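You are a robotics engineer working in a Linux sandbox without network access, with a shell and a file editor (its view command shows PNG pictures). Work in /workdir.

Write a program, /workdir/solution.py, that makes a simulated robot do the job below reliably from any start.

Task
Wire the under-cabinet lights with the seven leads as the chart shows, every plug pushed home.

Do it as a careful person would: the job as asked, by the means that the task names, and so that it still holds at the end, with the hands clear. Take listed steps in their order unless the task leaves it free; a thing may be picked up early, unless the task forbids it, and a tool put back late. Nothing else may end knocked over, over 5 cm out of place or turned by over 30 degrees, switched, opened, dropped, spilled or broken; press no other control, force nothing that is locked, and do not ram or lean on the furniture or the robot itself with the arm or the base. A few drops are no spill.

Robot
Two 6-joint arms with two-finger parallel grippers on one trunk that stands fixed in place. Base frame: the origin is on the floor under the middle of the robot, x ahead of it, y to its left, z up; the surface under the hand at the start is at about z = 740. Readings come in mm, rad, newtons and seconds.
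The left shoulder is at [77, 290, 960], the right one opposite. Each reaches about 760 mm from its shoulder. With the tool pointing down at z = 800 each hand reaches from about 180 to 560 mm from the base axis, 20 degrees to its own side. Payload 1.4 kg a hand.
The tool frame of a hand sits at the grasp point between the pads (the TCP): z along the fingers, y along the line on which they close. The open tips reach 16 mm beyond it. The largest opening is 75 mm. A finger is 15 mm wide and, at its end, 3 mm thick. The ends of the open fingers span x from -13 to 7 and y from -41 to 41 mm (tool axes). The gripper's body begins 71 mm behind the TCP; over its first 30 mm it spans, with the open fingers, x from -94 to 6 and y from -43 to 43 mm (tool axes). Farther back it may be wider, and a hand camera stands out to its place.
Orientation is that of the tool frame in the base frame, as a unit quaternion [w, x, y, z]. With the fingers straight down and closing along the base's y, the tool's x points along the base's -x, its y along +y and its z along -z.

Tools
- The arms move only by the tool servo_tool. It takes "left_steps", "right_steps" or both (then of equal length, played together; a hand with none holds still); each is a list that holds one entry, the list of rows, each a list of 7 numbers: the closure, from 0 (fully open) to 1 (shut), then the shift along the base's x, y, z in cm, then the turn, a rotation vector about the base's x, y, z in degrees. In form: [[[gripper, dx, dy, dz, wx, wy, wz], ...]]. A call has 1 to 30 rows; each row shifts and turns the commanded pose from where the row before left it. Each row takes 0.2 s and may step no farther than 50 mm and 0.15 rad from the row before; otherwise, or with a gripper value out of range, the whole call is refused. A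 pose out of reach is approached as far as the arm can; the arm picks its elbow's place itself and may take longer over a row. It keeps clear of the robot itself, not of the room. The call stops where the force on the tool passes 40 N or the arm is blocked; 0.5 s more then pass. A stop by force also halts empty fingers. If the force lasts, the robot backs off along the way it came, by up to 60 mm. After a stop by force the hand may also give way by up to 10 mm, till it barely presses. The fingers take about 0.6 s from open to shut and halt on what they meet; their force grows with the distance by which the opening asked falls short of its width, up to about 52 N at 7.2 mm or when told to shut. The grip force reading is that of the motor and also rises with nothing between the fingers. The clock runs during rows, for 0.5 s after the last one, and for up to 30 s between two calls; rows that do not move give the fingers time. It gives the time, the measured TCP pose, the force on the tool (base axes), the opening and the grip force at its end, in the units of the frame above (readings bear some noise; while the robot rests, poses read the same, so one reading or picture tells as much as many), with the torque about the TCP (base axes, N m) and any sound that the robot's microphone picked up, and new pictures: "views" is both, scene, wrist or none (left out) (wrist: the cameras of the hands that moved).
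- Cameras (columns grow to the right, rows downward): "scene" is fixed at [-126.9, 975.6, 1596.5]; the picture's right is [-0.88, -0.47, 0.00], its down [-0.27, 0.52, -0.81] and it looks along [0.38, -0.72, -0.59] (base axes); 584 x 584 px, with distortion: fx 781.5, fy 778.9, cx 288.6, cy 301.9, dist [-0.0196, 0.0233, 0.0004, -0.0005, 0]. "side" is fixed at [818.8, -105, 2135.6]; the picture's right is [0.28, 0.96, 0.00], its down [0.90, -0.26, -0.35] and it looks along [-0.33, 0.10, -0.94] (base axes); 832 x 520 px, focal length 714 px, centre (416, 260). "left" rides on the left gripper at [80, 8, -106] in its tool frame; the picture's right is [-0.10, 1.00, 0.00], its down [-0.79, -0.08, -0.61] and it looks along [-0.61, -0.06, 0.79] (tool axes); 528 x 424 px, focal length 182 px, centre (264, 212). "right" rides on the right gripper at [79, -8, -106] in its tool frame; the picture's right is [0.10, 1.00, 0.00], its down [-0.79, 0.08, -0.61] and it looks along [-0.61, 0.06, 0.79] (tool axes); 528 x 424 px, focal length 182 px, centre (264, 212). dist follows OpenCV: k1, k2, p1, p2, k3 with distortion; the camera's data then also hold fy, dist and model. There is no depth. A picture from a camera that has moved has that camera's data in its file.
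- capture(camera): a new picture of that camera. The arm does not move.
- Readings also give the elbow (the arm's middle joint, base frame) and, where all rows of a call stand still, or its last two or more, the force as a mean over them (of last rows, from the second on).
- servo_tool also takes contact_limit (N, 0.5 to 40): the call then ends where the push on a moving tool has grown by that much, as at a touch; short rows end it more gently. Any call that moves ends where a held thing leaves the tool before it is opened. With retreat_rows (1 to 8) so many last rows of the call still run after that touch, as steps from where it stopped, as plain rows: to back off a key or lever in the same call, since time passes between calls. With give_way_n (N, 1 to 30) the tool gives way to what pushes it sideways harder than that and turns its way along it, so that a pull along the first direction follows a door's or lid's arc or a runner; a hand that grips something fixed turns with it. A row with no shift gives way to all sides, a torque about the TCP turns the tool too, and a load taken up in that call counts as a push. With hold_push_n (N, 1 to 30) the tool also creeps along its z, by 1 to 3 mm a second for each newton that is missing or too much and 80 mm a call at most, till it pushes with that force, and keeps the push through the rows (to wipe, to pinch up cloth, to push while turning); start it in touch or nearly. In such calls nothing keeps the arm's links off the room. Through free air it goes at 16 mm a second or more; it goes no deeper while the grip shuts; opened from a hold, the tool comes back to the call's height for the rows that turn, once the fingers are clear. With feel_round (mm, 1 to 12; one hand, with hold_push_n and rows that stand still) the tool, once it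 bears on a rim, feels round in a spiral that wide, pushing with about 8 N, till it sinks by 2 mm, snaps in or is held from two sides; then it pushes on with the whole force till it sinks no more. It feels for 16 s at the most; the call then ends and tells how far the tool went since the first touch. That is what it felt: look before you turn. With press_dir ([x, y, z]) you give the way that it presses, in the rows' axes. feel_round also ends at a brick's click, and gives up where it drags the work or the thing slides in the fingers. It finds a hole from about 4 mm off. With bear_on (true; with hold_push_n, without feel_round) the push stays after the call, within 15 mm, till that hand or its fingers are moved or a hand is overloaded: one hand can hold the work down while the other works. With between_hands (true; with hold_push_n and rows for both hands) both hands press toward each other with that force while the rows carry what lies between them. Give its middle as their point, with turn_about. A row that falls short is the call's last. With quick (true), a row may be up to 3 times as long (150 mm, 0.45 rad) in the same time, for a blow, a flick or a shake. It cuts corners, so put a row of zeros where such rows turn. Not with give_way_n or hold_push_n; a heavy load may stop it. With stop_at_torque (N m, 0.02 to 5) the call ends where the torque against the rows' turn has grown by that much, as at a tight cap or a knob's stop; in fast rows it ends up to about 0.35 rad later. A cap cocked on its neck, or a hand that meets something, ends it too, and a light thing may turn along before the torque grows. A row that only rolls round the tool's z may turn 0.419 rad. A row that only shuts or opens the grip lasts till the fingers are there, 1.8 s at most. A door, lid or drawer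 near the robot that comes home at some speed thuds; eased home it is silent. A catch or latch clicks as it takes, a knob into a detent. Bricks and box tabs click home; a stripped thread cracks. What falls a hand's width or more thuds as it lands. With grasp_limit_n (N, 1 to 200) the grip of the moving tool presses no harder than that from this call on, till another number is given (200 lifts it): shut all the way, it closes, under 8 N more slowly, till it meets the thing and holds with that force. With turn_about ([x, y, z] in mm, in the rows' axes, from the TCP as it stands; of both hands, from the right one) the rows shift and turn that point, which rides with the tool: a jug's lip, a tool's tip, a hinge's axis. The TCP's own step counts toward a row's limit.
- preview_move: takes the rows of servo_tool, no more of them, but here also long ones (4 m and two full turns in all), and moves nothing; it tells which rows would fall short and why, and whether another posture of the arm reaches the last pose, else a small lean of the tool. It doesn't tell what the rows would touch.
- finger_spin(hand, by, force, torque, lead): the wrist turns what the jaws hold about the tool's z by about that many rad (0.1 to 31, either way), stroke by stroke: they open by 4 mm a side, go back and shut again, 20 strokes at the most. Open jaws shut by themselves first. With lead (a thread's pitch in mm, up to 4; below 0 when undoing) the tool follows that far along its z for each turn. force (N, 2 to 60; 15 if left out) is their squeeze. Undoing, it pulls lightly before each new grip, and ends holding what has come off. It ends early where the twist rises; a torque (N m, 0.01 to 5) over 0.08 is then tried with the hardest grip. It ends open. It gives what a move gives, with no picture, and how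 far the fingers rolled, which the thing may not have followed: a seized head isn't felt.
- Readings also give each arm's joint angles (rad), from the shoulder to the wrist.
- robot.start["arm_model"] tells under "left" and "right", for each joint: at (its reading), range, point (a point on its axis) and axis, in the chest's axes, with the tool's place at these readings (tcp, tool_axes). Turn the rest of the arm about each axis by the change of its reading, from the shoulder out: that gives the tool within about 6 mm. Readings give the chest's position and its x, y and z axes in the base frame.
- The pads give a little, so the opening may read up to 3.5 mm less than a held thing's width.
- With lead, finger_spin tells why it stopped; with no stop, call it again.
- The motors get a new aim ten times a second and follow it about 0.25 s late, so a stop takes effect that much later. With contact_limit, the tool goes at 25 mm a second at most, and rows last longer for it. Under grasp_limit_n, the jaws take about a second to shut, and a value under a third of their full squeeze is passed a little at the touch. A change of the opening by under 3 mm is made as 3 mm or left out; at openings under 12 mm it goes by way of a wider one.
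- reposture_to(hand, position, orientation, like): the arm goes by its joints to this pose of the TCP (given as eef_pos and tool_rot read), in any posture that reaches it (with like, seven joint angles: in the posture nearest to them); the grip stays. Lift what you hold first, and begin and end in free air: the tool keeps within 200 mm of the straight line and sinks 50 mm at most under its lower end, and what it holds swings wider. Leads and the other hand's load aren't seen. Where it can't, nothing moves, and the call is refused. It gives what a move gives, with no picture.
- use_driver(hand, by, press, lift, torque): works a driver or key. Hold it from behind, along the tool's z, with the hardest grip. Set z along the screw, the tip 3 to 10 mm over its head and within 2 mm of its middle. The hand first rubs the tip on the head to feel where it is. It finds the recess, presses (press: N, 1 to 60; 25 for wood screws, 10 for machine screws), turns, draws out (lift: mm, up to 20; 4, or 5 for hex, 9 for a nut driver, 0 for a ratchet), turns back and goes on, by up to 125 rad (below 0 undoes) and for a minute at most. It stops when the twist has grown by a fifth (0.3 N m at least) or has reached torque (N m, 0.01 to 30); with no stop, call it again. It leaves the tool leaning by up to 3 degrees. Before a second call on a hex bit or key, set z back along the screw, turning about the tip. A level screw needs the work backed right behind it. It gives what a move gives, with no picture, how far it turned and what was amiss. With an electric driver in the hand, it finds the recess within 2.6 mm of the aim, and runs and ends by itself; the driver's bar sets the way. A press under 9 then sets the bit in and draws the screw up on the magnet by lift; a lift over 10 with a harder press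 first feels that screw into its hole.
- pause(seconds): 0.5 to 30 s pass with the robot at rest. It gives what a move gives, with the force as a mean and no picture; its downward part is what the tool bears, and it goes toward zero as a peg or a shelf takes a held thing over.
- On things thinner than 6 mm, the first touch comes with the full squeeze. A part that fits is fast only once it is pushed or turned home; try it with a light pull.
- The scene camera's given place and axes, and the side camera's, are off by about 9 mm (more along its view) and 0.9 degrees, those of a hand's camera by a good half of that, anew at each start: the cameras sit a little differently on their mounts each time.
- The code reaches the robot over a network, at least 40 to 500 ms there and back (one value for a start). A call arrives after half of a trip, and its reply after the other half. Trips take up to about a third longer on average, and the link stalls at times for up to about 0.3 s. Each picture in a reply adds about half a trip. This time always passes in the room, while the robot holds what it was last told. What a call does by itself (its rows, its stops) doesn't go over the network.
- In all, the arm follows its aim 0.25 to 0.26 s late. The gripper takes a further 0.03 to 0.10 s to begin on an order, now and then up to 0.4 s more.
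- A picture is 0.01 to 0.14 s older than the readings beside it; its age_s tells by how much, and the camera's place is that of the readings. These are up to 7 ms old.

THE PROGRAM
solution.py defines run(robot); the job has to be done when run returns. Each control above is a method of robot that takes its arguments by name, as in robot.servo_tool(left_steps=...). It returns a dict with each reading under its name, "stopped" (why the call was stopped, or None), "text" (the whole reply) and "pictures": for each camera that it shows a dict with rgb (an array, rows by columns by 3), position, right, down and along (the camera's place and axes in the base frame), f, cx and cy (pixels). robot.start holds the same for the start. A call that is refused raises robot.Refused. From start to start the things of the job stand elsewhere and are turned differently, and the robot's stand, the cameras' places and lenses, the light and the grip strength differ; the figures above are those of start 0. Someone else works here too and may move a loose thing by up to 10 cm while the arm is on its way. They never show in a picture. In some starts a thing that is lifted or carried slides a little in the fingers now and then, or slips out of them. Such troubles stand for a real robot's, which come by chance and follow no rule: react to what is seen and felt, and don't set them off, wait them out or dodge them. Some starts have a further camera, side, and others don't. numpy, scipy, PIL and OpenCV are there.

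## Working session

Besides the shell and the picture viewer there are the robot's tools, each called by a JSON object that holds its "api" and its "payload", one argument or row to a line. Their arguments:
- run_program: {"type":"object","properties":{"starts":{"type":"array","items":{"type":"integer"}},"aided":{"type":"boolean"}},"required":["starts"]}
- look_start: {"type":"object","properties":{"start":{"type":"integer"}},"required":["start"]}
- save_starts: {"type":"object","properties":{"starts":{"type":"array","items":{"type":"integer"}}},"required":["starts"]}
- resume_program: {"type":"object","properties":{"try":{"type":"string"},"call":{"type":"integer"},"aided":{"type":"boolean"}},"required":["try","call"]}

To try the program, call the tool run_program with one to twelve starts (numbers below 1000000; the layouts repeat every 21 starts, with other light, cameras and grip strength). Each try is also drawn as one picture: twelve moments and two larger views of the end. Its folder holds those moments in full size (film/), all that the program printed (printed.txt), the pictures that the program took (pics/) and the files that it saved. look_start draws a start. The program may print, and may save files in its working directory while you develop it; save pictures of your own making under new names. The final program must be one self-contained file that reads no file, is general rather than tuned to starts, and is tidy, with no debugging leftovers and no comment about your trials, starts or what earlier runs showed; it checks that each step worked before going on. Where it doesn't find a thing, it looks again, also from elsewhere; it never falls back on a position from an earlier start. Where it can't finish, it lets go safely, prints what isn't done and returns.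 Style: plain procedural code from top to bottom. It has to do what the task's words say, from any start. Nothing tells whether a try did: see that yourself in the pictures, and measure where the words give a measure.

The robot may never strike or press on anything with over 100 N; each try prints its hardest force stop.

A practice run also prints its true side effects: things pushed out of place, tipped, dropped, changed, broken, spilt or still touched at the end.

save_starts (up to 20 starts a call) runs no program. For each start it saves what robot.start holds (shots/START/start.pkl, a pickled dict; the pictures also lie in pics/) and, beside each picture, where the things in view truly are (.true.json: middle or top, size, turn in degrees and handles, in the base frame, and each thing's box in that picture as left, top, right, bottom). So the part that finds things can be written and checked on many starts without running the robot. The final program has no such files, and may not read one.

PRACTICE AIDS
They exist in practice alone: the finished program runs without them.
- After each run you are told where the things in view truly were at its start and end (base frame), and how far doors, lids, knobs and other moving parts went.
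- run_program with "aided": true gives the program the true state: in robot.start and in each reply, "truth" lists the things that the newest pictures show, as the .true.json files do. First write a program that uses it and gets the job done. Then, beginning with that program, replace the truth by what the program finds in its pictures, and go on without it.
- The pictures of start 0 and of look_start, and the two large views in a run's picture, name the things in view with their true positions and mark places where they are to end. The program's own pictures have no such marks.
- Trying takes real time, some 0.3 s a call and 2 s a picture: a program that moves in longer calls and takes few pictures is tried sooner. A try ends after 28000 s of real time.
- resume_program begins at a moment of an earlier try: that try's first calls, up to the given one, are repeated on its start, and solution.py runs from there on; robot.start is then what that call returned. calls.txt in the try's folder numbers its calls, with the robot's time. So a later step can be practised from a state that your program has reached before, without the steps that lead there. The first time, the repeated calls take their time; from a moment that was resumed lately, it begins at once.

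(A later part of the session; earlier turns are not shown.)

```bash
cd /workdir && cat src/b_batten.py; cat trace_.py; cat dev.py
```

```text
# ---------------------------------------------------------------- pictures

def project(camera, points):
    local = (np.asarray(points, float) - camera[:3, 3]) @ camera[:3, :3]
    return FOCAL * local[..., :2] / np.maximum(local[..., 2:], 1.0) + CENTRE


def rays(camera, pixels):
    flat = (np.asarray(pixels, float) - CENTRE) / FOCAL
    return np.concatenate([flat, np.ones_like(flat[..., :1])], -1) @ camera[:3, :3].T


def on_level(camera, pixels, height):
    ray = rays(camera, pixels)
    return camera[:3, 3] + ray * (height - camera[2, 3]) / np.minimum(ray[..., 2:], -1e-3)


def sample(image, pixels, how=cv2.INTER_LINEAR):
    shape = pixels.shape[:-1]
    if pixels.size == 0:
        return np.zeros(shape + image.shape[2:], image.dtype)
    grid = np.asarray(pixels, np.float32).reshape(-1, shape[-1], 2)
    values = cv2.remap(image, grid[..., 0], grid[..., 1], how, borderMode=cv2.BORDER_REPLICATE)
    return values.reshape(shape + image.shape[2:])


def blur(image, sigma):
    return cv2.GaussianBlur(np.asarray(image, np.float32), (0, 0), sigma)


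def peaks(profiles):
    """Place (in samples) and height of the highest peak of each row; no height where it is at an end."""
    index, row = 1 + np.argmax(profiles[:, 1:-1], 1), np.arange(len(profiles))
    before, top, after = profiles[row, index - 1], profiles[row, index], profiles[row, index + 1]
    shift = 0.5 * (before - after) / np.minimum(before - 2 * top + after, -1e-9)
    return index + np.clip(shift, -0.5, 0.5), np.where((top >= before) & (top >= after), top, 0.0)


def pixel_slope(camera, points, normals):
    """How far points move along image normals for each mm that they move in space."""
    local = (points - camera[:3, 3]) @ camera[:3, :3]
    slope = np.c_[normals, -np.sum(normals * local[:, :2], 1) / local[:, 2]] * FOCAL / local[:, 2:]
    return slope @ camera[:3, :3].T


def clear_of_gripper(hand, gap):
    """The pixels that the hand's own gripper doesn't cover."""
    arm = ARM[hand]
    camera = inverse(arm["tips"])
    covered = np.zeros(CORNER[::-1] + 1, np.uint8)
    shapes = [[(x, y, z) for x in (-98, front) for y in (-half, half) for z in (-75, back)]
              for front, half, back in ((-22, 49, -105), (-6, 34, -85))]
    for side in (1, -1):
        shapes.append([(x, side * (gap / 2 + y), z) for x, y, z in
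                       [(0, 0, 0), (-6, 0, 0), (0, 3, 0), (-90, 0, -82), (-10, 0, -82), (0, 21, -60),
                        (-4, 23, -76), (-25, 21, -98), (-90, 17, -82)]])
    for shape in shapes:
        cv2.fillConvexPoly(covered, cv2.convexHull(np.rint(project(camera, shape)).astype(np.int32)), 1)
    covered[330:, 170:360] = 1
    margin = 5 if "fingers" in arm else 21
    covered = cv2.dilate(covered, np.ones((margin, margin), np.uint8))
    covered[:2] = covered[-2:] = covered[:, :2] = covered[:, -2:] = 1
    return 1 - covered


def in_sight(view, pixels):
    return sample(view["clear"], pixels, cv2.INTER_NEAREST) > 0


def measure_fingertips(hand, views):
    """Finds where the fingertips lie before the camera, from pictures with the hand open."""
    arm = ARM[hand]
    grey = np.quantile([view["image"].mean(2) for view in views], 0.7, axis=0).astype(np.float32)
    found = []
    for side in (1, -1):
        guess = project(inverse(arm["tips"]), [0, side * 39, 0])
        across, down = np.meshgrid(np.arange(-30, 30, 0.1), np.arange(-22, 36, 0.1))
        patch = sample(grey, guess + np.stack([across, down], -1))
        dark = patch < (np.quantile(patch[-100:], 0.2) + np.median(patch[:120])) / 2
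        _, labels, stats, _ = cv2.connectedComponentsWithStats(dark.astype(np.uint8))
        finger = labels == 1 + np.argmax(stats[1:, cv2.CC_STAT_AREA])
        row = np.argmax(finger.sum(1) >= 28)
        found.append(guess + [np.mean(across[row + 15][finger[row + 15]]), down[row, 0]])
    ray = unit(rays(np.eye(4), found))
    apart = arm["tips"][:3, 1] * (views[0]["gap"] + FINGER_END)
    depth = np.linalg.lstsq(np.c_[ray[0], -ray[1]], apart, rcond=None)[0]
    middle = depth @ ray / 2
    if np.linalg.norm(middle - arm["tips"][:3, 3]) > 22:
        return False
    arm["tips"] = pose(middle, arm["tips"][:3, :3])
    arm["fingers"] = found
    return True


# ---------------------------------------------------------------- the batten

def batten_edges():
    """Points on the batten's clear edges: place, run, outward way, step in colour, whether only an outline."""
    edges = []

    def line(first, last, count, outward, inside, outside, outline=False):
        first, last = np.array(first, float), np.array(last, float)
        for part in (np.arange(count) + 0.5) / count:
            edges.append((first + (last - first) * part, unit(last - first), outward,
                          unit(np.subtract(TINT[outside], TINT[inside])), outline))

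    for y, half, kind in UNITS:
        if kind in ("light", "switch"):
            line((0, y - half + 5, 23.5), (0, y + half - 5, 23.5), 4, (0, 0, -1), kind, "batten")
            x, radius, z = (52.9, 26.4, 63.1) if kind == "light" else (53.2, 19.6, 63.8)
            for angle in np.radians(np.arange(0, 360, 30) if kind == "light" else np.arange(-90, 91, 30)):
                outward = np.array([np.cos(angle), np.sin(angle), 0])
                middle, run = np.array([x, y, z]) + radius * outward, np.cross([0, 0, 1], outward)
                line(middle - run, middle + run, 1, outward, *(("lens", "steel") if kind == "light" else ("steel", kind)))
        else:
            wide = 38.1 if kind == "driver" else 72.8
            for x, way in ((34.9, -1), (75.9, 1)):
                line((x, y - wide + 3, 61.4), (x, y + wide - 3, 61.4), 8, (way, 0, 0), "label", kind)
            for way in (1, -1):
                line((38, y + way * wide, 61.4), (73, y + way * wide, 61.4), 3, (0, way, 0), "label", kind)
        for way in (1, -1) if kind != "driver" else ():
            line((6, y + way * half, 61), (60, y + way * half, 61), 4, (0, way, 0), kind, "batten", True)
            line((0, y + way * half, 26.5), (0, y + way * half, 53), 3, (0, way, 0), kind, "batten", True)
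    line((2.7, -528, 0), (2.7, 419, 0), 60, (0, 0, -1), "batten", "table")
    for y, way in ((419.0, 1), (-528.7, -1)):
        line((2.7, y, 3), (2.7, y, 23), 3, (0, way, 0), "batten", "table", True)
    return [np.array(column) for column in zip(*edges)]


EDGES = batten_edges()
SOCKET_PLACES = np.array([(0.0, y, SOCKET_Z) for y in SOCKETS.values()])
TAKEN = {}


def behind_units(eye, points):
    low = np.array([(1.5, y - half + 1.5, 23.5) for y, half, _ in UNITS])
    high = np.array([(92, y + half - 1.5, 59.5) for y, half, _ in UNITS])
    way = (eye - points + 1e-6)[:, None]
    first, last = (low - points[:, None]) / way, (high - points[:, None]) / way
    return (np.maximum(np.minimum(first, last).max(2), 0) < np.maximum(first, last).min(2)).any(1)


def find_socket(view, camera, name, reach):
    """The pixel at the middle of an empty socket, looked for within reach (mm); None if it doesn't show."""
    place = np.array([0, SOCKETS[name], SOCKET_Z])
    steps = np.arange(-22, 23) * 0.5
    across, up = np.meshgrid(steps, steps, indexing="ij")
    pixels = project(camera, place + np.stack([0 * up, across, up], -1))
    if not in_sight(view, pixels[12:33:10, 12:33:10]).all():
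        return None
    patch = sample(view["image"], pixels, cv2.INTER_CUBIC)
    grey, size, least = patch.mean(2), 4.0, 4.0
    if name == "driver DC":
        radius = np.hypot(across, up)[10:35, 10:35]
        ring = np.exp(-((radius - 3.7) / 1.0) ** 2) - 0.45 * np.exp(-((radius - 3.7) / 2.2) ** 2)
        ring -= ring.mean()
        response, least = cv2.filter2D(grey, -1, ring / np.abs(ring).sum()), 0.6
    else:
        if name == "touch switch":
            grey, size = patch[..., 2] - 0.5 * patch[..., 0], 3.0
        elif name == "hub SWITCH":
            size, least = 2.6, 2.5
        response = blur(grey, 1.6 * size) - blur(grey, size)
    i, j = np.unravel_index(np.argmax(np.where(np.hypot(across, up) <= reach, response, -1e9)), response.shape)
    if response[i, j] < max(least, response[i - 1:i + 2, j - 1:j + 2].max()):
        return None
    shift = peaks(np.array([response[i - 1:i + 2, j], response[i, j - 1:j + 2]]))[0] - 1
    return project(camera, place + [0, steps[i] + 0.5 * shift[0], steps[j] + 0.5 * shift[1]])


def match_batten(view, camera, reach, with_sockets):
    """Model points, image normals, where along these the picture has them, and their weights."""
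    points, run, outward, colour, outline = EDGES
    eye = camera[:3, 3]
    pixels = project(camera, points)
    normals = unit((project(camera, points + run) - pixels) @ [[0, 1], [-1, 0]])
    out = np.sum((project(camera, points + outward) - pixels) * normals, 1)
    normals *= np.sign(out)[:, None]
    keep = in_sight(view, pixels) & (np.abs(out) > 0.12) & ((points - eye) @ camera[:3, 2] > 40)
    keep &= ~(outline & (np.sum((eye - points) * outward, 1) > -5)) & ~behind_units(eye, points)
    points, pixels, normals, colour = points[keep], pixels[keep], normals[keep], colour[keep]
    steps = np.arange(-reach - 1, reach + 1.01, 0.5)
    grid = pixels[:, None, None] + steps[:, None] * normals[:, None, None] \
        + np.array([-1.3, 0, 1.3])[:, None, None] * (normals @ [[0, 1], [-1, 0]])[:, None, None]
    profiles = np.einsum("nasc,nc->ns", sample(view["image"], grid, cv2.INTER_CUBIC), colour) / 3
    index, height = peaks(profiles[:, 2:] - profiles[:, :-2])
    found = np.sum(normals * pixels, 1) + steps[1] + 0.5 * index
    rows = [np.c_[points, normals, found, np.ones(len(found))][height > 7]]
    for name, place in zip(SOCKETS, SOCKET_PLACES) if with_sockets else ():
        distance = np.linalg.norm(eye - place)
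        if name not in TAKEN and distance < 330 and -eye[0] > 0.45 * distance:
            pixel = find_socket(view, camera, name, np.clip(reach * distance / FOCAL, 2.5, 5))
            if pixel is not None:
                rows.append([[*place, 1, 0, pixel[0], 5.0], [*place, 0, 1, pixel[1], 5.0]])
    rows = np.vstack(rows)
    return rows[:, :3], rows[:, 3:5], rows[:, 5], rows[:, 6], int(keep.sum())


def track_batten(view, guess, spread, reaches, camera=None):
    """The camera pose that best fits the batten's picture and the guess; how firmly, and how much of it matched."""
    camera = guess if camera is None else camera
    trust = np.linalg.inv(spread)
    for reach in reaches:
        points, normals, found, weights, tried = match_batten(view, camera, reach, reach <= 3)
        for scale in (0.7 * reach, 0.4 * reach, 0.25 * reach):
            miss = found - np.sum(project(camera, points) * normals, 1)
            slope = pixel_slope(camera, points, normals)
            slope = np.c_[-slope, np.cross(slope, points - camera[:3, 3])]
            weight = weights / (1 + (miss / scale) ** 2) ** 2 / max(0.4, 0.5 * scale) ** 2
            firmness = slope.T * weight @ slope
            camera = nudged(camera, np.linalg.solve(firmness + trust, slope.T * weight @ miss + trust @ offset(guess, camera)))
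    return camera, firmness, int(np.sum(np.abs(miss) < 0.6)), tried


def new_view(hand, picture):
    arm = ARM[hand]
    return {"hand": hand, "image": blur(picture["rgb"], 0.6), "gap": arm["gap"], "state": arm["state"],
            "clear": clear_of_gripper(hand, arm["gap"]), "camera": true_camera(hand, arm["state"])[0]}


def note_sighting(view, camera, firmness):
    arm = ARM[view["hand"]]
    arm["sightings"].append((view["state"], camera, np.linalg.inv(firmness + np.diag([1e-4] * 3 + [10.0] * 3))))
    calibrate(view["hand"])


def place_view(view):
    """Sets a picture's camera pose by the batten in it, and learns from that. Where the batten isn't just where
    it should be, it is looked for farther round, and then has to match well."""
    arm = ARM[view["hand"]]
    guess, slope = true_camera(view["hand"], view["state"])
    spread = slope @ arm["doubt"] @ slope.T + UNMODELLED
    wide = (9, 6, 4, 3, 2, 2)
    camera, firmness, matched, tried = track_batten(view, guess, spread, wide if len(arm["sightings"]) < 5 else (3, 2, 2))
    if matched < 0.6 * tried:
        again = track_batten(view, guess, 9 * spread, wide)
        camera, firmness, matched, tried = again if again[2] > 0.7 * again[3] else (camera, firmness, matched, tried)
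    view["matched"] = (matched, tried)
    view["doubtful"] = tried > 60 and matched < 0.4 * tried
    if matched >= max(25, (0.75 if len(arm["sightings"]) < 5 else 0.5) * tried):
        note_sighting(view, camera, firmness)
        rest = inverse(true_camera(view["hand"], view["state"])[0]) @ camera
        arm["rest"] = (camera, offset(rest, np.eye(4)))
    view["camera"] = camera_at(view["hand"], view["state"])


def first_sighting(view):
    """Finds the batten with nothing known of its place, starting from the blue touch switch."""
    arm = ARM[view["hand"]]
    image = view["image"]
    blue = (image[..., 2] > 1.35 * image[..., 0] + 8) & (image[..., 2] > 1.15 * image[..., 1])
    blue = cv2.morphologyEx(blue.astype(np.uint8), cv2.MORPH_CLOSE, np.ones((5, 5), np.uint8))
    _, _, stats, middles = cv2.connectedComponentsWithStats(cv2.erode(blue, np.ones((5, 5), np.uint8)))
    guess, slope = true_camera(view["hand"], view["state"])
    spread = slope @ arm["doubt"] @ slope.T + UNMODELLED
    chance, best = np.random.default_rng(0), (None, None, 0, 0)
    for blob in 1 + np.argsort(-stats[1:, cv2.CC_STAT_AREA])[:3]:
        for _ in range(25):
            start = nudged(guess, np.r_[0, 0, 0, chance.normal(0, 0.035, 3)])
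            start[:2, 3] += [30, UNITS[4][0]] - on_level(start, middles[blob], 52)[:2] + chance.normal(0, 9, 2)
            best = max(best, track_batten(view, guess, spread, (12, 9, 6, 4, 3, 2), start), key=lambda fit: fit[2])
        if best[2] >= max(70, 0.8 * best[3]):
            note_sighting(view, *best[:2])
            return
"""dev harness: wraps functions of the built module, logs to log.txt, saves scenes and states"""
from dev import *
import functools, traceback
LOG=None; ROB=None; N=[0]; OPT={'limit':99,'base':0}
def log(*a):
    global LOG
    if LOG is None: LOG=open('log.txt','w')
    print(f"[{ROB.n+OPT['base']} {ROB.t:.0f}s]",*a,file=LOG,flush=True)
def r1(x): return np.round(np.asarray(x,float),1).tolist()
def wrapf(name,after=None,before=None):
    f=getattr(S,name)
    def g(*a,**k):
        if before: before(*a,**k)
        r=f(*a,**k)
        if after: after(r,*a,**k)
        return r
    setattr(S,name,g)
def draw_scene(scene,path,views=None):
    vol=scene['volume']; top=(vol*(1-LEVELS/150)[:,None,None,None]).max(0); im=np.clip(top@np.array([[255,255,255],[255,90,0],[0,0,255.]]),0,255)*.7
    im=cv2.resize(im.astype(np.uint8),None,fx=2,fy=2); px=lambda p:np.rint(cells_of(p)*2+.5).astype(np.int32)
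    for k,l in enumerate(scene['leads']):
        col=(90,90,90) if all(p['socket'] for p in l['plugs']) else [(0,255,0),(0,255,255),(255,0,255),(255,255,0),(0,128,255)][k%5]
        if l['path'] is not None: cv2.polylines(im,[px(l['path'])],False,col,1)
        for p in l['plugs']: cv2.circle(im,tuple(px(p['pose'][:3,3]).tolist()),4,col,-1)
    for p in scene['plugs']: cv2.line(im,*map(tuple,px(carry_points(p['pose'],[(0,0,0),(22,0,0)])).tolist()),(0,0,255),2)
    cv2.imwrite(path,im[::-1,::-1][:,40:-40])
def pl(p): return f"{p['socket']}" if p['socket'] else f"({p['pose'][0,3]:.0f},{p['pose'][1,3]:.0f},{p['pose'][2,3]:.0f} {yaw_of(p['pose'][:3,0]):.0f}d{' UP'*bool(p['pose'][2,0]<-.25)} s{p['score']:.2f} t{p['tail']:.2f})"
class Stop(Exception): pass
class Rob(Rec):
    t=0
    def __getattr__(s,k):
        f=getattr(s.r,k)
        def g(**a):
            r=f(**a); s.n+=1; s.last=r; s.t=r.get('t',s.t)
            ex=[l for l in r['text'].split('\n') if not l.startswith(('left','right','chest','t:','stops so','stopped','taken')) and l]
            if r.get('stopped') or ex: log('  !',r.get('stopped') or '',*ex)
            return r
        return g
def truth_near(place):
    if 'truth' not in ROB.last: return ''
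    off=(ARM['left']['errors'][:2]+ARM['right']['errors'][:2])/2; off=OPT.get('off',off)
    T=[(np.array(t['centre'])+np.r_[off,-740],t['yaw']+90,t['tilt']) for t in ROB.last['truth'] if 'plug' in t['name']]
    if not T: return ''
    t=min(T,key=lambda t:np.linalg.norm(t[0]-place)); return f'truth {r1(t[0])} {t[1:]}' if np.linalg.norm(t[0]-place)<40 else ''
def desc(M): return f"{r1(M[:3,3])} ypr {r1(Rotation.from_matrix(M[:3,:3]).as_euler('ZYX',degrees=True)*[1,-1,1])}"
def inhand(held): return f"{r1(held[:3,3])} ang {np.degrees(np.arctan2(held[2,0],-held[0,0])):.1f}"
def install(robot):
    global ROB; ROB=Rob(robot); ROB.last=robot.start
    def b_survey(robot,turn):
        pickle.dump((ARM,dict(TAKEN),list(S.FAILED_GRIPS),OPT.get('leads',())),open(f"state{ROB.n+OPT['base']}.pkl",'wb'))
        if N[0]>=OPT['limit']: raise Stop
    def a_scene(scene,views,earlier):
        N[0]+=1; OPT['leads']=scene['leads']; draw_scene(scene,f'scene{N[0]:02}.png')
        pickle.dump(([{k:(cv2.imencode('.png',np.rint(x).astype(np.uint8))[1] if k=='image' else x) for k,x in v.items() if k in('hand','image','gap','camera')} for v in views[:14]],dict(TAKEN),earlier,{h:{k:x for k,x in ARM[h].items() if k!='sightings'} for h in HANDS}),open(f'scene{N[0]:02}.pkl','wb'))
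        log(f'SCENE {N[0]}',''.join(c[:3]+'? ' for c in COLOURS if not scene['complete'][c]),' | '.join(f"{l['colour'][:3]} {pl(l['plugs'][0])}-{pl(l['plugs'][1])} c{l['cost']:.0f} m{min(l['margin'],999):.0f}" for l in scene['leads'] if sum(bool(p['socket']) for p in l['plugs'])==1 or l['cost']>60 or l['margin']<25))
    def a_survey(r,robot,turn):
        d=[offset(ARM[h]['aim'],OPT['aims'][h])*[1,1,1,57,57,57] for h in HANDS]
        if max(np.linalg.norm(x) for x in d)>5 or turn<2: log('    resynced',r1(d))
    wrapf('travel',lambda r,*a,**k:OPT.update(aims={h:ARM[h]['aim'] for h in HANDS}))
    wrapf('survey',a_survey,before=b_survey); wrapf('read_scene',a_scene)
    def b_work(robot,job): OPT['job']=f"JOB {job['plug']['colour']} {pl(job['plug'])} -> {job['socket'] or 'ASIDE'} b{job['burden']:.1f}"+' lift'*bool(job.get('lift'))
    wrapf('work_on',lambda r,*a:None if r else log('  noway',OPT['job'][4:]),b_work)
    wrapf('take_up',before=lambda *a:log(OPT['job']))
    wrapf('lay_down',before=lambda robot,hand,place:log('  lay',desc(place)))
    wrapf('landing_for',lambda r,*a:log('  landing',r[1] and desc(r[0])))
    wrapf('lift_out',lambda r,*a:None if r else log('  LIFT FAILED'))
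    wrapf('draw_out',lambda r,robot,scene,plug,seat:log('JOB draw_out',pl(plug),r))
    wrapf('close_at',lambda r,robot,hand,target:log('    closed',hand,desc(tips(hand)),'gap',ARM[hand]['gap']) if r else log('  IN THE WAY',hand,desc(tips(hand))))
    wrapf('grip_anew',lambda r,*a:log('  REGRIP'))
    wrapf('stays_in',lambda r,*a:None if r else log('  LOOSE'))
    wrapf('still_seated',lambda r,v,socket:None if r else log('  LOST',socket))
    wrapf('place_view',lambda r,v:log('  poor view',v['hand'],v['matched']) if v['matched'][0]<.55*v['matched'][1] else None)
    def a_play(r,robot,paths,*a,**k):
        if r['stopped'] is True: log('  OUT OF REACH',[l for l in r['text'].split('\n') if 'out of reach' in l][0][55:])
        if not r['arrived'] and not r['stopped'] and k.get('pace')!=45: log('  lagging',[r1(offset(ARM[h]['aim'],ARM[h]['tool'])[:3]) for h in paths])
    wrapf('play',a_play)
    def a_held(r,view,fingers,held,colour=None):
        tr=truth_near((fingers@r)[:3,3]); log('    hold',inhand(held),'->',inhand(r),desc(fingers@r),tr)
        pickle.dump(({k:(cv2.imencode('.png',np.rint(x).astype(np.uint8))[1] if k=='image' else x) for k,x in view.items() if k in('hand','image','gap','camera','clear')},fingers,held,colour,tr),open(f"hold{ROB.n+OPT['base']}.pkl",'wb'))
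    wrapf('fit_held_plug',a_held)
    wrapf('check_hold',lambda r,*a:None if r else log('  BAD HOLD'))
    def a_fit(r,views,guess,spread,colour,*a):
        if spread is S.ON_TABLE: log('    fit share %.2f'%r[1],'moved',r1(offset(r[0],guess)*[1,1,1,57,57,57]),desc(r[0]),truth_near(r[0][:3,3]))
    wrapf('fit_plug',a_fit)
    wrapf('take_up',lambda r,robot,hand,plug,grip:log('  take',hand,{k:round(float(v),1) for k,v in grip.items()},'gap',ARM[hand]['gap'],inhand(ARM[hand]['held']) if r else 'FAILED'))
    def b_start(robot,hand,colour,socket,aside): OPT['pin']=(colour,socket)
    def pin(hand):
        colour,socket=OPT['pin']; M=tips(hand)@ARM[hand]['held']; return f"pin {r1(carry_points(M,[PIN_END[colour],0,0])-[0,SOCKETS[socket],SOCKET_Z])} ypr {r1(Rotation.from_matrix(M[:3,:3]).as_euler('ZYX',degrees=True)*[1,-1,1])} gap {ARM[hand]['gap']}"
    def b_press(robot,hand,target,forces):
        if max(forces)==11.5: log('    touch',pin(hand))
    wrapf('press',lambda r,robot,hand,target,forces:log('    press',max(forces),min(forces),pin(hand)))
    wrapf('settle',lambda r,robot,hand,target,within,tries=2:log('    settled %.1f'%r,r1(offset(tips(hand),target)[:3])) if within<1.3 else None)
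    wrapf('creep',lambda r,robot,hand,targets,**k:log('    crept',pin(hand),'' if r else 'HELD BACK'))

    wrapf('start_pin',lambda r,*a:None if r else log('  MISSED'),b_start)
    wrapf('plug_in',lambda r,robot,hand,colour,socket:log('  plug_in',socket,'ok' if r else 'FAILED'))
    return ROB
def go(robot,limit=99,state=None):
    OPT['limit']=limit; rob=install(robot); t=time.time()
    try:
        if state:
            OPT['base']=int(state.split('state')[-1][:-4]); a,tk,nd,leads=pickle.load(open(state,'rb')); ARM.update(a); TAKEN.update(tk); S.FAILED_GRIPS.extend(nd); S.wire_up(rob,leads)
        else: S.run(rob)
    except Stop: pass
    except Exception: log(traceback.format_exc()); print(traceback.format_exc()[-600:])
    print('taken',len(TAKEN),'scenes',N[0],'real %.0f'%(time.time()-t))
import sys,pickle,time; sys.path.insert(0,'/workdir')
import numpy as np, cv2, build
np.set_printoptions(suppress=True,linewidth=200,precision=2)
S=build.module(); globals().update({k:v for k,v in S.__dict__.items() if k[0]!='_'})
class Rec:
    def __init__(s,robot): s.r=robot; s.start=robot.start; s.Refused=robot.Refused; s.log=[('start',{},robot.start)]; s.n=0
    def __getattr__(s,k):
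        f=getattr(s.r,k)
        def g(**a):
            r=f(**a); s.n+=1; s.log.append((k,a,r)); s.last=r; return r
        return g
def boot(robot):
    set_up_arms(robot.start); V={h:[] for h in HANDS}
    for k,(x,y,z,yaw,tilt) in enumerate([(380,130,900,0,10),(330,300,900,0,-5),(400,400,860,15,25),(400,200,850,-20,35),(330,330,930,-30,0)]):
        r=play(robot,{h:[hand_pose([x,SIDE[h]*y,z],SIDE[h]*yaw,tilt)] for h in HANDS},rest=1,pictures=True)
        for h in HANDS:
            v=view_from(robot,h,r); V[h].append(v)
            if not ARM[h]['sightings']: first_sighting(v)
            else: place_view(v)
    for h in HANDS: print(h,[v['matched'] for v in V[h]],measure_fingertips(h,V[h]),ARM[h]['errors'][:3])
    return V
def snap(robot): pickle.dump((ARM,dict(TAKEN)),open(f'state{robot.n}.pkl','wb')); print('snap',robot.n)
def restore(robot,path):
    a,t=pickle.load(open(path,'rb')); ARM.update(a); TAKEN.update(t)
def tplugs(r,b):
    return [(t['name'],np.array(t['centre'])-[*b,740],t['yaw']+90,t['tilt']) for t in r['truth'] if 'plug' in t['name']]
def say(robot,h,tag=''):
    r=robot.last; print(robot.n,tag,'t',r.get('t'),'tips',tips(h)[:3,3],'aim-tool',offset(ARM[h]['aim'],ARM[h]['tool'])[:3],'F',r[h+'_contact_force'],'gap',r[h+'_finger_gap'],r[h+'_grip_force'],r['stopped'],{k:v for k,v in r.items() if not any(s in k for s in('left','right','chest','pictures','text','truth','stopped')) and k!='t'})
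```

```bash
cd /workdir && cat src/d_leads.py
```

```text
# ---------------------------------------------------------------- the leads, as seen from several places

COLOURS = ("white", "blue", "black")
TABLE_EDGE = -300.0
TABLE_ENDS = (-740.0, 630.0)
CELL = 1.5
GRID_ORIGIN = np.array([-375.0, -690.0])
GRID_SHAPE = (252, 860)
LEVELS = np.array([2.0, 6, 10, 14, 18, 23, 28, 33, 38, 43, 50, 58, 67])
PIXELS = np.stack(np.meshgrid(np.arange(CORNER[0] + 1.0), np.arange(CORNER[1] + 1.0)), -1)


def ramp(values, low, high):
    return np.clip((values - low) / (high - low), 0, 1)


def grown(values, size):
    return cv2.dilate(values, cv2.getStructuringElement(cv2.MORPH_ELLIPSE, (size, size)))


def above_surroundings(values, usable, span):
    """How far values lie above the median of the usable pixels round them."""
    weight = usable[::2, ::2].astype(np.float32)
    values = values - np.median(values[usable] if usable.any() else values)
    small = values[::2, ::2]
    trend = blur(np.clip(small, -span / 3, span / 3) * weight, 8) / (blur(weight, 8) + 1e-3)
    coded = np.clip(128 + 127 / span * np.where(weight > 0, small, trend), 0, 255).astype(np.uint8)
    level = (blur(cv2.medianBlur(coded, 25), 1.5) - 127.5) * span / 127
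    return values - cv2.resize(level, values.shape[::-1])


def colour_maps(view):
    """For each pixel with the table or the floor behind it: how much it looks like a white, blue and black lead."""
    if "maps" not in view:
        ground = on_level(view["camera"], PIXELS, 0.0)
        near = (view["clear"] > 0) & (np.linalg.norm(ground - view["camera"][:3, 3], axis=2) < 700)
        near &= (ground[..., 1] > TABLE_ENDS[0]) & (ground[..., 1] < TABLE_ENDS[1])
        table = near & (ground[..., 0] > TABLE_EDGE + 2.5) & (ground[..., 0] < -1)
        floor = near & (ground[..., 0] < TABLE_EDGE - 2.5)
        logs = np.log(view["image"] + 4)
        cool, bright = logs[..., 2] - 0.5 * logs[..., 0] - 0.5 * logs[..., 1], logs.mean(2)
        ridge = cv2.morphologyEx(bright, cv2.MORPH_TOPHAT, np.ones((7, 7), np.uint8))
        pale = ramp(ridge, 0.12, 0.3) * ramp(bright, 4.8, 5.05)
        dusky = ramp(cv2.morphologyEx(bright, cv2.MORPH_BLACKHAT, np.ones((7, 7), np.uint8)), 0.25, 0.6)
        cool, bright = above_surroundings(cool, table, 0.4), above_surroundings(bright, table, 1.0)
        blue = ramp(cool - 0.15 * floor, 0.3, 0.55)
        black = np.maximum(ramp(-bright, 0.5, 0.8), ramp(-bright, 0.15, 0.35) * ramp(cool, 0.03, 0.08))
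        black = np.where(floor, 0.15 + 0.85 * dusky, black) * (1 - grown(blue, 5))
        other = np.maximum(grown(blue, 7), grown(black * table, 3))
        white = np.where(floor, pale, ramp(cool, 0.025, 0.11)) * (1 - other)
        view["maps"] = np.dstack([white + 0.3 * other, blue + 0.3 * black, black + 0.3 * blue]).astype(np.float32)
        view["usable"] = table | floor
    return view["maps"]


def cells_of(points):
    """Places on the table as pixels of the grid."""
    return ((np.asarray(points)[..., :2] - GRID_ORIGIN) / CELL)[..., ::-1]


def lead_volume(views):
    """For each level, cell and colour: how well the views agree on a lead there."""
    total = np.zeros((len(LEVELS), *GRID_SHAPE, 4), np.float32)
    lens = np.array([[FOCAL, 0, CENTRE[0]], [0, FOCAL, CENTRE[1]], [0, 0, 1]])
    for view in views:
        camera, maps = view["camera"], colour_maps(view)
        ray = rays(camera, PIXELS)
        depth = camera[2, 3] / np.maximum(-ray[..., 2], 0.01)
        sharpness = np.minimum(1, (230 / depth) ** 2) * ramp(-unit(ray)[..., 2], 0.45, 0.8)
        weight = (sharpness * view["usable"]).astype(np.float32)
        layers = np.dstack([np.log(maps + 0.2) * weight[..., None], weight])
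        first, last = np.clip((camera[1, 3] + np.array([-420, 420]) - GRID_ORIGIN[1]) / CELL, 0, GRID_SHAPE[1]).astype(int)
        for level, height in zip(total, LEVELS):
            plane = np.c_[[0, CELL, 0], [CELL, 0, 0], np.r_[GRID_ORIGIN + [0, first * CELL], height] - camera[:3, 3]]
            level[:, first:last] += cv2.warpPerspective(layers, lens @ camera[:3, :3].T @ plane, (last - first, GRID_SHAPE[0]),
                                                        flags=cv2.INTER_LINEAR | cv2.WARP_INVERSE_MAP)
    unseen = 0.15
    return np.exp((total[..., :3] + unseen * np.log(0.4)) / (total[..., 3:] + unseen)) - 0.2


# ---------------------------------------------------------------- plugs
# A plug's pose lies at the middle of its body, with x toward the pin.

BODY = np.array([12.0, 7.0, 7.0])
CORE = np.array([(x, y, z) for x in (-1, 1) for y in (-1, 1) for z in (-1, 1)]) * (BODY - 2)
PIN_END = {"white": 22.0, "blue": 26.0, "black": 22.0}
TAIL = np.array([-24.0, 0, 0])
SEATED_X = -14.3
LYING = np.diag(np.r_[3, 3, 0.7, 0.04, 0.04, 0.15] ** 2)


def plug_candidates(volume, colour, count):
    """The places and headings that look most like a lying plug of this colour."""
    top = volume[2:4, ..., COLOURS.index(colour)].mean(0)
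    low = volume[:3, ..., COLOURS.index(colour)].max(0)
    across, along = np.meshgrid(*[np.arange(-24, 25) * CELL] * 2)
    headings, scores, tails = np.arange(0, 180, 10), [], []
    for heading in np.radians(headings):
        x, y = along * np.cos(heading) + across * np.sin(heading), np.abs(across * np.cos(heading) - along * np.sin(heading))
        body = ramp(-np.abs(x), -12, -10) * ramp(-y, -6.5, -5)
        rim = ramp(-np.abs(x), -21, -19) * ramp(-y, -14, -12) * np.maximum(ramp(y, 8, 10), ramp(np.abs(x), 13, 15) * ramp(y, 4, 6))
        tail = -np.sign(x) * ramp(np.abs(x), 16, 25) * ramp(-np.abs(x), -36, -32) * ramp(-y, -3.5, -1.5)
        scores.append(cv2.filter2D(top, -1, body / body.sum() - 0.8 * rim / rim.sum()))
        tails.append(2 * tail / np.abs(tail).sum())
    best, found = np.max(scores, 0), []
    padded = np.pad(low, 24)
    while len(found) < count and best.max() > 0.22:
        row, column = np.unravel_index(np.argmax(best), best.shape)
        turn = np.argmax([score[row, column] for score in scores])
        tail = np.sum(tails[turn] * padded[row:row + 49, column:column + 49])
        place = np.r_[GRID_ORIGIN + CELL * np.array([row, column]), BODY[2]]
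        found.append({"colour": colour, "pose": pose(place, heading_axes(headings[turn] + 180 * (tail < 0))),
                      "score": best.max(), "tail": abs(tail), "socket": None})
        cv2.ellipse(best, (int(column), int(row)), (14, 8), 90 - int(headings[turn]), 0, 360, 0, -1)
    return found


def plug_outline(camera, plug, colour):
    """Points on the outline of the plug's body, and the outward image normals there."""
    corners = carry_points(plug, CORE)
    pixels = project(camera, corners)
    scale = FOCAL / max((plug[:3, 3] - camera[:3, 3]) @ camera[:3, 2], 1.0)
    hull = cv2.convexHull(pixels.astype(np.float32), returnPoints=False)[:, 0]
    points, normals = [np.zeros((0, 3))], [np.zeros((0, 2))]
    for first, last in zip(hull, np.roll(hull, 1)):
        run = pixels[last] - pixels[first]
        count = min(int(np.linalg.norm(run) / 1.5), 14)
        normal = unit(run @ [[0, 1], [-1, 0]])
        normal *= np.sign(normal @ (pixels[first] - pixels.mean(0)))
        outward = camera[:3, :3] @ unit(np.r_[normal, -normal @ (pixels[first] - CENTRE) / FOCAL])
        parts = (np.arange(count)[:, None] + 0.5) / max(count, 1)
        points.append(corners[first] + parts * (corners[last] - corners[first]) + 2 * outward)
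        normals.append(np.tile(normal, (count, 1)))
    points, normals = np.vstack(points), np.vstack(normals)
    ends = np.r_[np.arange(-32, -11, 2), np.arange(12, PIN_END[colour] + 1, 2)]
    apart = project(camera, points)[:, None] - project(camera, carry_points(plug, np.outer(ends, [1, 0, 0])))
    keep = (np.linalg.norm(apart, axis=2) > np.where((ends > -20) & (ends < 0), 3.8, 2.8) * scale + 1).all(1)
    return points[keep], normals[keep]


def match_plug(view, plug, colour, reach):
    """Outline points, their image normals, and where along these the picture has the edge; and how many were tried."""
    points, normals = plug_outline(view["camera"], plug, colour)
    pixels = project(view["camera"], points)
    keep = in_sight(view, pixels + normals) if len(points) else np.zeros(0, bool)
    points, normals, pixels = points[keep], normals[keep], pixels[keep]
    steps = np.arange(-reach - 1, reach + 1.01, 0.5)
    colours = sample(view["image"], pixels[:, None] + steps[:, None] * normals[:, None], cv2.INTER_CUBIC)
    if colour == "white":
        profiles = np.log(np.maximum(colours, 0) + 10) @ [-0.5, -0.5, 1] / 0.012
    else:
        profiles = -colours[..., 0] / 8
    index, height = peaks(profiles[:, :-2] - profiles[:, 2:])
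    found = np.sum(normals * pixels, 1) + steps[1] + 0.5 * index
    return points[height > 1], normals[height > 1], found[height > 1], len(points)


def fit_plug(views, guess, spread, colour, reaches=(3, 2, 2)):
    """The plug's pose that best fits its outline in these views and the guess, and the share that matched."""
    plug, trust = guess, np.linalg.inv(spread)
    for reach in reaches:
        matches = [(view["camera"], *match_plug(view, plug, colour, reach)) for view in views]
        for scale in (0.6 * reach, 0.35 * reach):
            weight, pull, matched = trust.copy(), trust @ offset(guess, plug), 0
            for camera, points, normals, found, _ in matches:
                miss = found - np.sum(project(camera, points) * normals, 1)
                slope = pixel_slope(camera, points, normals)
                slope = np.c_[slope, np.cross(points - plug[:3, 3], slope)]
                weights = 1 / (1 + (miss / scale) ** 2) ** 2 / 0.6 ** 2
                weight += slope.T * weights @ slope
                pull += slope.T * weights @ miss
                matched += np.sum(np.abs(miss) < 0.8)
            before, plug = plug, nudged(plug, np.linalg.solve(weight, pull))
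            matches = [(camera, carry_points(plug @ inverse(before), points), *rest) for camera, points, *rest in matches]
    return plug, matched / (3 + sum(match[-1] for match in matches))


def views_of(views, place, count=5):
    """The nearest views that show this place."""
    seen = [view for view in views if in_sight(view, project(view["camera"], place[None]))[0]]
    return sorted(seen, key=lambda view: np.linalg.norm(view["camera"][:3, 3] - place))[:count]


def find_plugs(views, volume, colour, count, others):
    """The loose plugs of one colour, which can't lie where the others do. One that doesn't fit well lying flat
    may stand on its pin, its tail lifted by the cable."""
    found = []
    for plug in plug_candidates(volume, colour, count + 3) if count else ():
        guess, near = plug["pose"], views_of(views, plug["pose"][:3, 3])
        plug["pose"], share = fit_plug(near, guess, LYING, colour)
        for turn in (0, 180) if share < 0.65 else ():
            standing, better = fit_plug(near, shifted(guess, z=6) @ pose(axes=heading_axes(turn, -30)), LYING, colour)
            if better - 0.1 > max(share + 0.1, 0.45):
                plug["pose"], plug["tail"], share = standing, 1.0, better - 0.1
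        plug["score"] += 0.7 * share
        apart = [np.linalg.norm((plug["pose"] - other["pose"])[:3, 3]) for other in others + found]
        if plug["score"] > 0.62 and min(apart, default=np.inf) > 11:
            found.append(plug)
    return sorted(found, key=lambda plug: -plug["score"])[:count]


# ---------------------------------------------------------------- cables

CABLE_LENGTH = {"white": 329.0, "blue": 346.0, "black": 346.0}
UNTRACED = 110.0
STRIDE = 6.0
BENDS = np.radians([-34, -22, -13, -6, 0, 6, 13, 22, 34])


def first_of_each(keys, most=1):
    """The indices of the first few entries for each key, in their order."""
    order = np.argsort(keys, kind="stable")
    starts = np.flatnonzero(np.r_[True, np.diff(keys[order]) != 0])
    rank = np.arange(len(keys)) - np.repeat(starts, np.diff(np.r_[starts, len(keys)]))
    return np.sort(order[rank < most])


def search_cable(costs, start, count):
    """Follows a cable from a plug's tail, many ways at once. For each stride: the points reached, the cheapest
    first, and for each of them the index of the point before, the heading, the cost and the length so far."""
    place, axis = carry_points(start, TAIL)[None, :2], start[:3, 0]
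    level = np.argmin(np.abs(LEVELS - carry_points(start, TAIL)[2]))[None]
    heading, bend, cost, length = np.array([np.arctan2(-axis[1], -axis[0])]), np.zeros(1), np.zeros(1), np.zeros(1)
    trail = [(np.c_[place, LEVELS[level]], [0], heading, cost, length)]
    for _ in range(count):
        parent, turn, climb = (part.ravel() for part in np.meshgrid(np.arange(len(cost)), BENDS, (-1, 0, 1), indexing="ij"))
        before, level = level[parent], np.clip(level[parent] + climb, 0, len(LEVELS) - 1)
        heading = heading[parent] + turn
        stride = STRIDE * np.c_[np.cos(heading), np.sin(heading)]
        place = place[parent] + stride
        cost = cost[parent] + (turn / 0.36) ** 2 + ((turn - bend[parent]) / 0.24) ** 2 + 0.3 * np.abs(climb)
        for at, height in ((place - stride / 2, np.minimum(before, level)), (place, level)):
            cell = np.clip(np.rint((at - GRID_ORIGIN) / CELL).astype(int), 0, np.array(GRID_SHAPE) - 1)
            cost += costs[height, cell[:, 0], cell[:, 1]] / 2
        keep = np.flatnonzero(cost < cost.min() + 22)
        keep = keep[np.argsort(cost[keep])]
        spot = np.floor(place[keep] / 3) @ [1, 1000]
        keep = keep[first_of_each((spot * 40 + np.floor(heading[keep] % (2 * np.pi) / 0.2)) * 16 + level[keep])]
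        keep = keep[first_of_each(np.floor(place[keep] / 9) @ [1, 1000], 14)][:500]
        length = length[parent[keep]] + np.hypot(STRIDE, 0.7 * (LEVELS[level[keep]] - LEVELS[before[keep]]))
        place, level, heading, bend, cost = place[keep], level[keep], heading[keep], turn[keep], cost[keep]
        trail.append((np.c_[place, LEVELS[level]], parent[keep], heading, cost, length))
    return trail


def path_to(trail, index):
    """The way that leads to this point of the trail's last stride."""
    path = []
    for points, parents, *_ in reversed(trail):
        path.append(points[index])
        index = parents[index]
    return np.array(path[::-1])


def follow_cable(costs, whole, start, ends):
    """The cost and path of the best way for a cable of this length from one plug to each of the ends."""
    trail, ways = search_cable(costs, start, int(1.1 * whole / STRIDE) - 1), []
    for end in ends:
        best = (np.inf, 0, 0)
        for step in range(int(0.7 * whole / STRIDE) + 1, len(trail)):
            points, _, heading, cost, length = trail[step]
            along, across, up = ((points - carry_points(end, TAIL)) @ end[:3, :3]).T
            askew = wrap(np.degrees(heading) - yaw_of(end[:3, 0]))
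            total = cost + (np.maximum(np.abs(along) - 3, 0) ** 2 + across ** 2) / 8 + (up / 6) ** 2 + (askew / 20) ** 2
            total += np.minimum(((length - along - whole) / 9) ** 2, 40)
            best = min(best, (total.min(), step, np.argmin(total)))
        ways.append((best[0], path_to(trail[:best[1] + 1], best[2])))
    return ways


def cable_costs(volume, colour):
    """What it costs to lead a cable of this colour through each cell."""
    likeness = np.clip(volume[..., COLOURS.index(colour)], 0, 0.75)
    return np.log(0.85 / (0.1 + likeness)) + 0.004 * LEVELS[:, None, None].astype(np.float32)


def best_pairs(costs, left):
    """The pairing of these ends that costs least, and its cost; one may be left over."""
    if len(left) < 2:
        return 0.0, []
    options = [best_pairs(costs, left[1:])] if len(left) % 2 else []
    for other in left[1:]:
        cost, pairs = best_pairs(costs, [end for end in left[1:] if end != other])
        options.append((cost + costs[left[0], other], [(left[0], other)] + pairs))
    return min(options)


def span(plug, other):
    """The distance between the tails of two plugs at these poses."""
    return np.linalg.norm(carry_points(plug, TAIL) - carry_points(other, TAIL))


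def closeness(plug, other):
    return np.exp(-np.sum((plug["pose"][:3, 3] - other["pose"][:3, 3]) ** 2) / 25 ** 2)


def pair_up(costs, colour, plugs, earlier):
    """Sorts plugs into leads by the cables between them, leaning a little to the pairs that were seen earlier."""
    ends = [(index, plug["pose"], 0.0) for index, plug in enumerate(plugs)]
    ends += [(index, plug["pose"] @ pose(axes=heading_axes(180)), 5 + 60 * plug["tail"])
             for index, plug in enumerate(plugs) if plug["tail"] < 0.25]
    traced = {}
    for first, start, doubt in ends:
        ways = follow_cable(costs, CABLE_LENGTH[colour], start, [end[1] for end in ends])
        for (second, end, more), (cost, path) in zip(ends, ways):
            if cost + doubt + more < traced.get(frozenset((first, second)), [UNTRACED])[0]:
                traced[frozenset((first, second))] = (cost + doubt + more, path, {first: start, second: end})
    table = np.zeros((len(plugs), len(plugs)))
    for (first, second), _ in np.ndenumerate(table):
        one, other = plugs[first], plugs[second]
        apart = span(one["pose"], other["pose"])
        table[first, second] = traced.get(frozenset((first, second)), [UNTRACED + apart / 30])[0]
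        table[first, second] += 500 * (apart > CABLE_LENGTH[colour] + 10 or bool(one["socket"] and other["socket"]))
        table[first, second] -= 20 * sum(closeness(one, lead["plugs"][way]) * closeness(other, lead["plugs"][1 - way])
                                         for lead in earlier if lead["colour"] == colour for way in (0, 1))
    total, pairs = best_pairs(table, list(range(len(plugs))))
    leads = []
    for pair in pairs:
        cost, path, poses = traced.get(frozenset(pair), (UNTRACED, None, {}))
        for index in poses:
            plugs[index]["pose"] = poses[index]
        barred = table.copy()
        barred[pair] += 1000
        leads.append({"colour": colour, "plugs": [plugs[index] for index in pair], "path": path, "cost": cost,
                      "margin": best_pairs(barred, list(range(len(plugs))))[0] - total})
    return leads


def seated_plug(socket):
    return {"colour": TAKEN[socket], "pose": pose([SEATED_X, SOCKETS[socket], SOCKET_Z]), "socket": socket, "tail": 1.0}


def still_seated(volume, socket):
    """Whether a plug's tail shows before this socket."""
    tail = np.array([[(x, SOCKETS[socket] + aside) for x in range(-46, -29, 2)] for aside in (-1.5, 0, 1.5)])
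    levels = volume[np.abs(LEVELS - SOCKET_Z) < 4][..., COLOURS.index(TAKEN[socket])]
    return max(sample(level.copy(), cells_of(tail)).mean(1).max() for level in levels) > 0.1


def read_scene(views, earlier):
    """The plugs and leads that these views show. A socket that has lost its plug counts as free again."""
    volume = lead_volume(views)
    for socket in [socket for socket in TAKEN if not still_seated(volume, socket)]:
        del TAKEN[socket]
    scene = {"plugs": [], "leads": [], "complete": {}, "volume": volume}
    for colour in COLOURS:
        costs, joins = cable_costs(volume, colour), [join[1:] for join in JOINS if join[0] == colour]
        empty = sum(socket not in TAKEN for join in joins for socket in join)
        plugs = find_plugs(views, volume, colour, empty, scene["plugs"])
        scene["complete"][colour] = len(plugs) == empty
        for join in joins:
            seated = [seated_plug(socket) for socket in join if socket in TAKEN]
            if len(seated) == 2:
                cost, path = follow_cable(costs, CABLE_LENGTH[colour], seated[0]["pose"], [seated[1]["pose"]])[0]
                scene["leads"].append({"colour": colour, "plugs": seated, "path": path if cost < UNTRACED else None,
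                                       "cost": cost, "margin": np.inf})
                scene["plugs"] += seated
            else:
                plugs += seated
        scene["leads"] += pair_up(costs, colour, plugs, earlier)
        scene["plugs"] += plugs
    return scene
```

```bash
cd /workdir && ls runs | tail -30; ls runs/030_start34 | head -80; head -c 1500 runs/030_start34/calls.txt; echo; grep -h "lagging\|poor view\|  ! " runs/030_*/log.txt | grep -v "heard: snap" | cut -c1-220 | head -70
```

```text
021_start11
021_start5
022_start11
023_start21
023_start22
023_start23
023_start25
024_start22
025_start22
026_start22
027_start22
028_start22
029_start27
029_start28
029_start29
029_start30
029_start31
029_start38
029_start43
029_start46
030_start28
030_start31
030_start33
030_start34
030_start35
030_start36
030_start37
030_start46
031_start34
032_start34
calls.txt
film
film.png
hold123.pkl
hold132.pkl
hold163.pkl
hold18.pkl
hold202.pkl
hold229.pkl
hold259.pkl
hold294.pkl
hold323.pkl
hold355.pkl
hold363.pkl
hold394.pkl
hold423.pkl
hold453.pkl
hold47.pkl
hold482.pkl
hold506.pkl
log.txt
pics
printed.txt
scene01.pkl
scene01.png
scene02.pkl
scene02.png
scene03.pkl
scene03.png
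scene04.pkl
scene04.png
scene05.pkl
scene05.png
scene06.pkl
scene06.png
scene07.pkl
scene07.png
scene08.pkl
scene08.png
scene09.pkl
scene09.png
scene10.pkl
scene10.png
scene11.pkl
scene11.png
scene12.pkl
scene12.png
scene13.pkl
scene13.png
scene14.pkl
scene14.png
scene15.pkl
scene15.png
scene16.pkl
scene16.png
scene17.pkl
scene17.png
scene18.pkl
scene18.png
solution.py
state104.pkl
state176.pkl
state188.pkl
state215.pkl
state243.pkl
state272.pkl
state30.pkl
state306.pkl
state335.pkl
state377.pkl
state406.pkl
state435.pkl
state465.pkl
state493.pkl
state5.pkl
state517.pkl
state59.pkl
state78.pkl
1 2.5 s servo_tool
2 6.0 s servo_tool
3 8.8 s servo_tool
4 11.9 s servo_tool
5 14.7 s servo_tool
6 18.9 s servo_tool
7 22.1 s servo_tool
8 25.1 s servo_tool
9 27.6 s servo_tool
10 30.7 s servo_tool
11 33.8 s servo_tool
12 36.3 s servo_tool
13 46.4 s servo_tool
14 47.6 s servo_tool
15 48.9 s servo_tool
16 49.8 s servo_tool
17 51.4 s servo_tool
18 54.7 s servo_tool
19 57.9 s servo_tool
20 59.6 s servo_tool
21 61.1 s servo_tool
22 62.6 s servo_tool
23 63.8 s servo_tool
24 65.4 s servo_tool
25 68.5 s servo_tool
26 71.9 s servo_tool
27 73.5 s servo_tool
28 74.4 s servo_tool
29 75.6 s servo_tool
30 76.6 s servo_tool
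31 81.6 s servo_tool
32 84.7 s servo_tool
33 87.3 s servo_tool
34 90.2 s servo_tool
35 93.2 s servo_tool
36 95.7 s servo_tool
37 97.1 s servo_tool
38 97.3 s capture
39 100.5 s servo_tool
40 108.6 s servo_tool
41 109.8 s servo_tool
42 110.7 s servo_tool
43 111.9 s servo_tool
44 112.8 s servo_tool
45 113.9 s servo_tool
46 115.5 s servo_tool
47 119.5 s servo_tool
48 122.6 s servo_tool
49 124.4 s servo_tool
50 126.2 s servo_tool
51 127.5 s servo_tool
52 128.7 s servo_tool
53 130.3 s servo_tool
54 133.5 s servo_tool
55 136.9 s servo_tool
56 138.5 s servo_tool
57 139.6 s servo_tool
58 140.7 s servo_tool
59 141.7 s servo_tool
60 146.4 s servo_tool
61 148.9 s servo_tool
62 152.0 s servo_tool
63 155.0 s servo_tool
64 157.5 s servo_tool
65 160.8 s servo_tool
66 163.8 s servo_tool
67 171.7 s servo_tool
68 172.9 s servo_tool
69 174.1 s servo_tool
70 175.2 s servo_tool
71 176.8 s se
[245 642s]   !  heard: thud
[438 1122s]   lagging [[-32.4, 29.6, -4.0]]
[439 1124s]   lagging [[-21.2, 30.5, -15.7]]
[36 96s]   lagging [[2.1, 0.1, 2.5], [-24.8, 12.6, 1.9]]
[36 96s]   poor view right (9, 90)
[37 97s]   lagging [[-27.3, 13.6, -0.5]]
[79 214s]   poor view right (14, 131)
[87 233s]   poor view right (12, 104)
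[90 244s]   poor view right (13, 107)
[106 294s]   lagging [[0.4, 2.4, -2.0], [-66.5, 42.4, -16.9]]
[106 294s]   poor view right (4, 79)
[107 296s]   ! stopped in row 2 (right hand): the force on the tool passed its limit at 40 N (the readings are from after the stop); the commanded pose is now the measured one
[109 298s]   poor view right (7, 77)
[110 302s]   lagging [[0.6, 3.2, 1.3], [-16.9, 8.0, -33.3]]
[111 305s]   lagging [[1.1, 3.6, -2.3], [-13.6, 6.5, -26.7]]
[112 308s]   lagging [[0.3, 3.4, -4.7], [-14.8, 7.3, -28.2]]
[113 311s]   lagging [[0.2, 5.3, -1.0], [-12.7, 6.6, -23.3]]
[114 314s]   lagging [[0.7, 5.7, -1.1], [-15.4, 6.3, -29.5]]
[159 429s]   ! stopped in row 11 (right hand): the arm was blocked; the commanded pose is now the measured one
[183 486s]   lagging [[-1.0, -0.9, -0.7], [-21.2, 6.8, -20.9]]
[183 486s]   poor view right (6, 92)
[184 487s]   lagging [[-17.8, 3.9, 15.8]]
[185 487s]   poor view right (8, 89)
[186 495s]   lagging [[-25.7, 4.0, 22.8], [-2.4, 4.2, -0.7]]
[188 498s]   lagging [[-4.2, -2.1, 42.3]]
[189 502s]   lagging [[-4.2, 4.1, -5.0], [-4.6, -0.3, 35.1]]
[190 505s]   lagging [[-3.6, 2.6, -3.6], [-4.6, 2.6, 38.9]]
[191 508s]   lagging [[-1.9, 1.4, -5.0], [-2.9, 1.4, 38.2]]
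[192 511s]   lagging [[0.3, 0.1, -3.3], [-3.9, 2.8, 35.0]]
[193 515s]   lagging [[0.4, 0.5, 0.4], [-3.0, -1.0, 38.8]]
[194 518s]   lagging [[-2.5, 1.4, -1.9], [-1.8, -0.1, 39.4]]
[195 520s]   lagging [[0.3, 5.0, -1.4], [-1.8, -0.8, 41.3]]
[250 655s]   poor view right (11, 97)
[251 656s]   lagging [[-17.6, 16.0, 3.8]]
[273 703s]   poor view right (9, 162)
[281 723s]   poor view right (12, 99)
[312 810s]   lagging [[-2.1, 3.1, -1.7], [-53.4, 30.1, -6.3]]
[312 810s]   poor view right (2, 88)
[313 812s]   ! stopped in row 2 (right hand): the force on the tool passed its limit at 106 N (the readings are from after the stop); the commanded pose is now the measured one
[315 815s]   poor view right (9, 82)
[342 881s]   poor view right (9, 107)
[378 972s]   lagging [[0.4, 0.5, -0.3], [-25.1, 23.9, -4.7]]
[378 972s]   poor view right (7, 81)
[379 974s]   lagging [[-28.6, 26.3, 0.1]]
[381 977s]   poor view right (13, 100)
[436 1118s]   lagging [[-1.9, 2.3, -5.9], [-26.2, 18.7, -9.5]]
[436 1118s]   poor view right (5, 88)
[437 1120s]   lagging [[-43.6, 32.2, 0.3]]
[438 1120s]   poor view right (6, 71)
[439 1123s]   poor view right (9, 66)
[518 1322s]   poor view right (21, 107)
```

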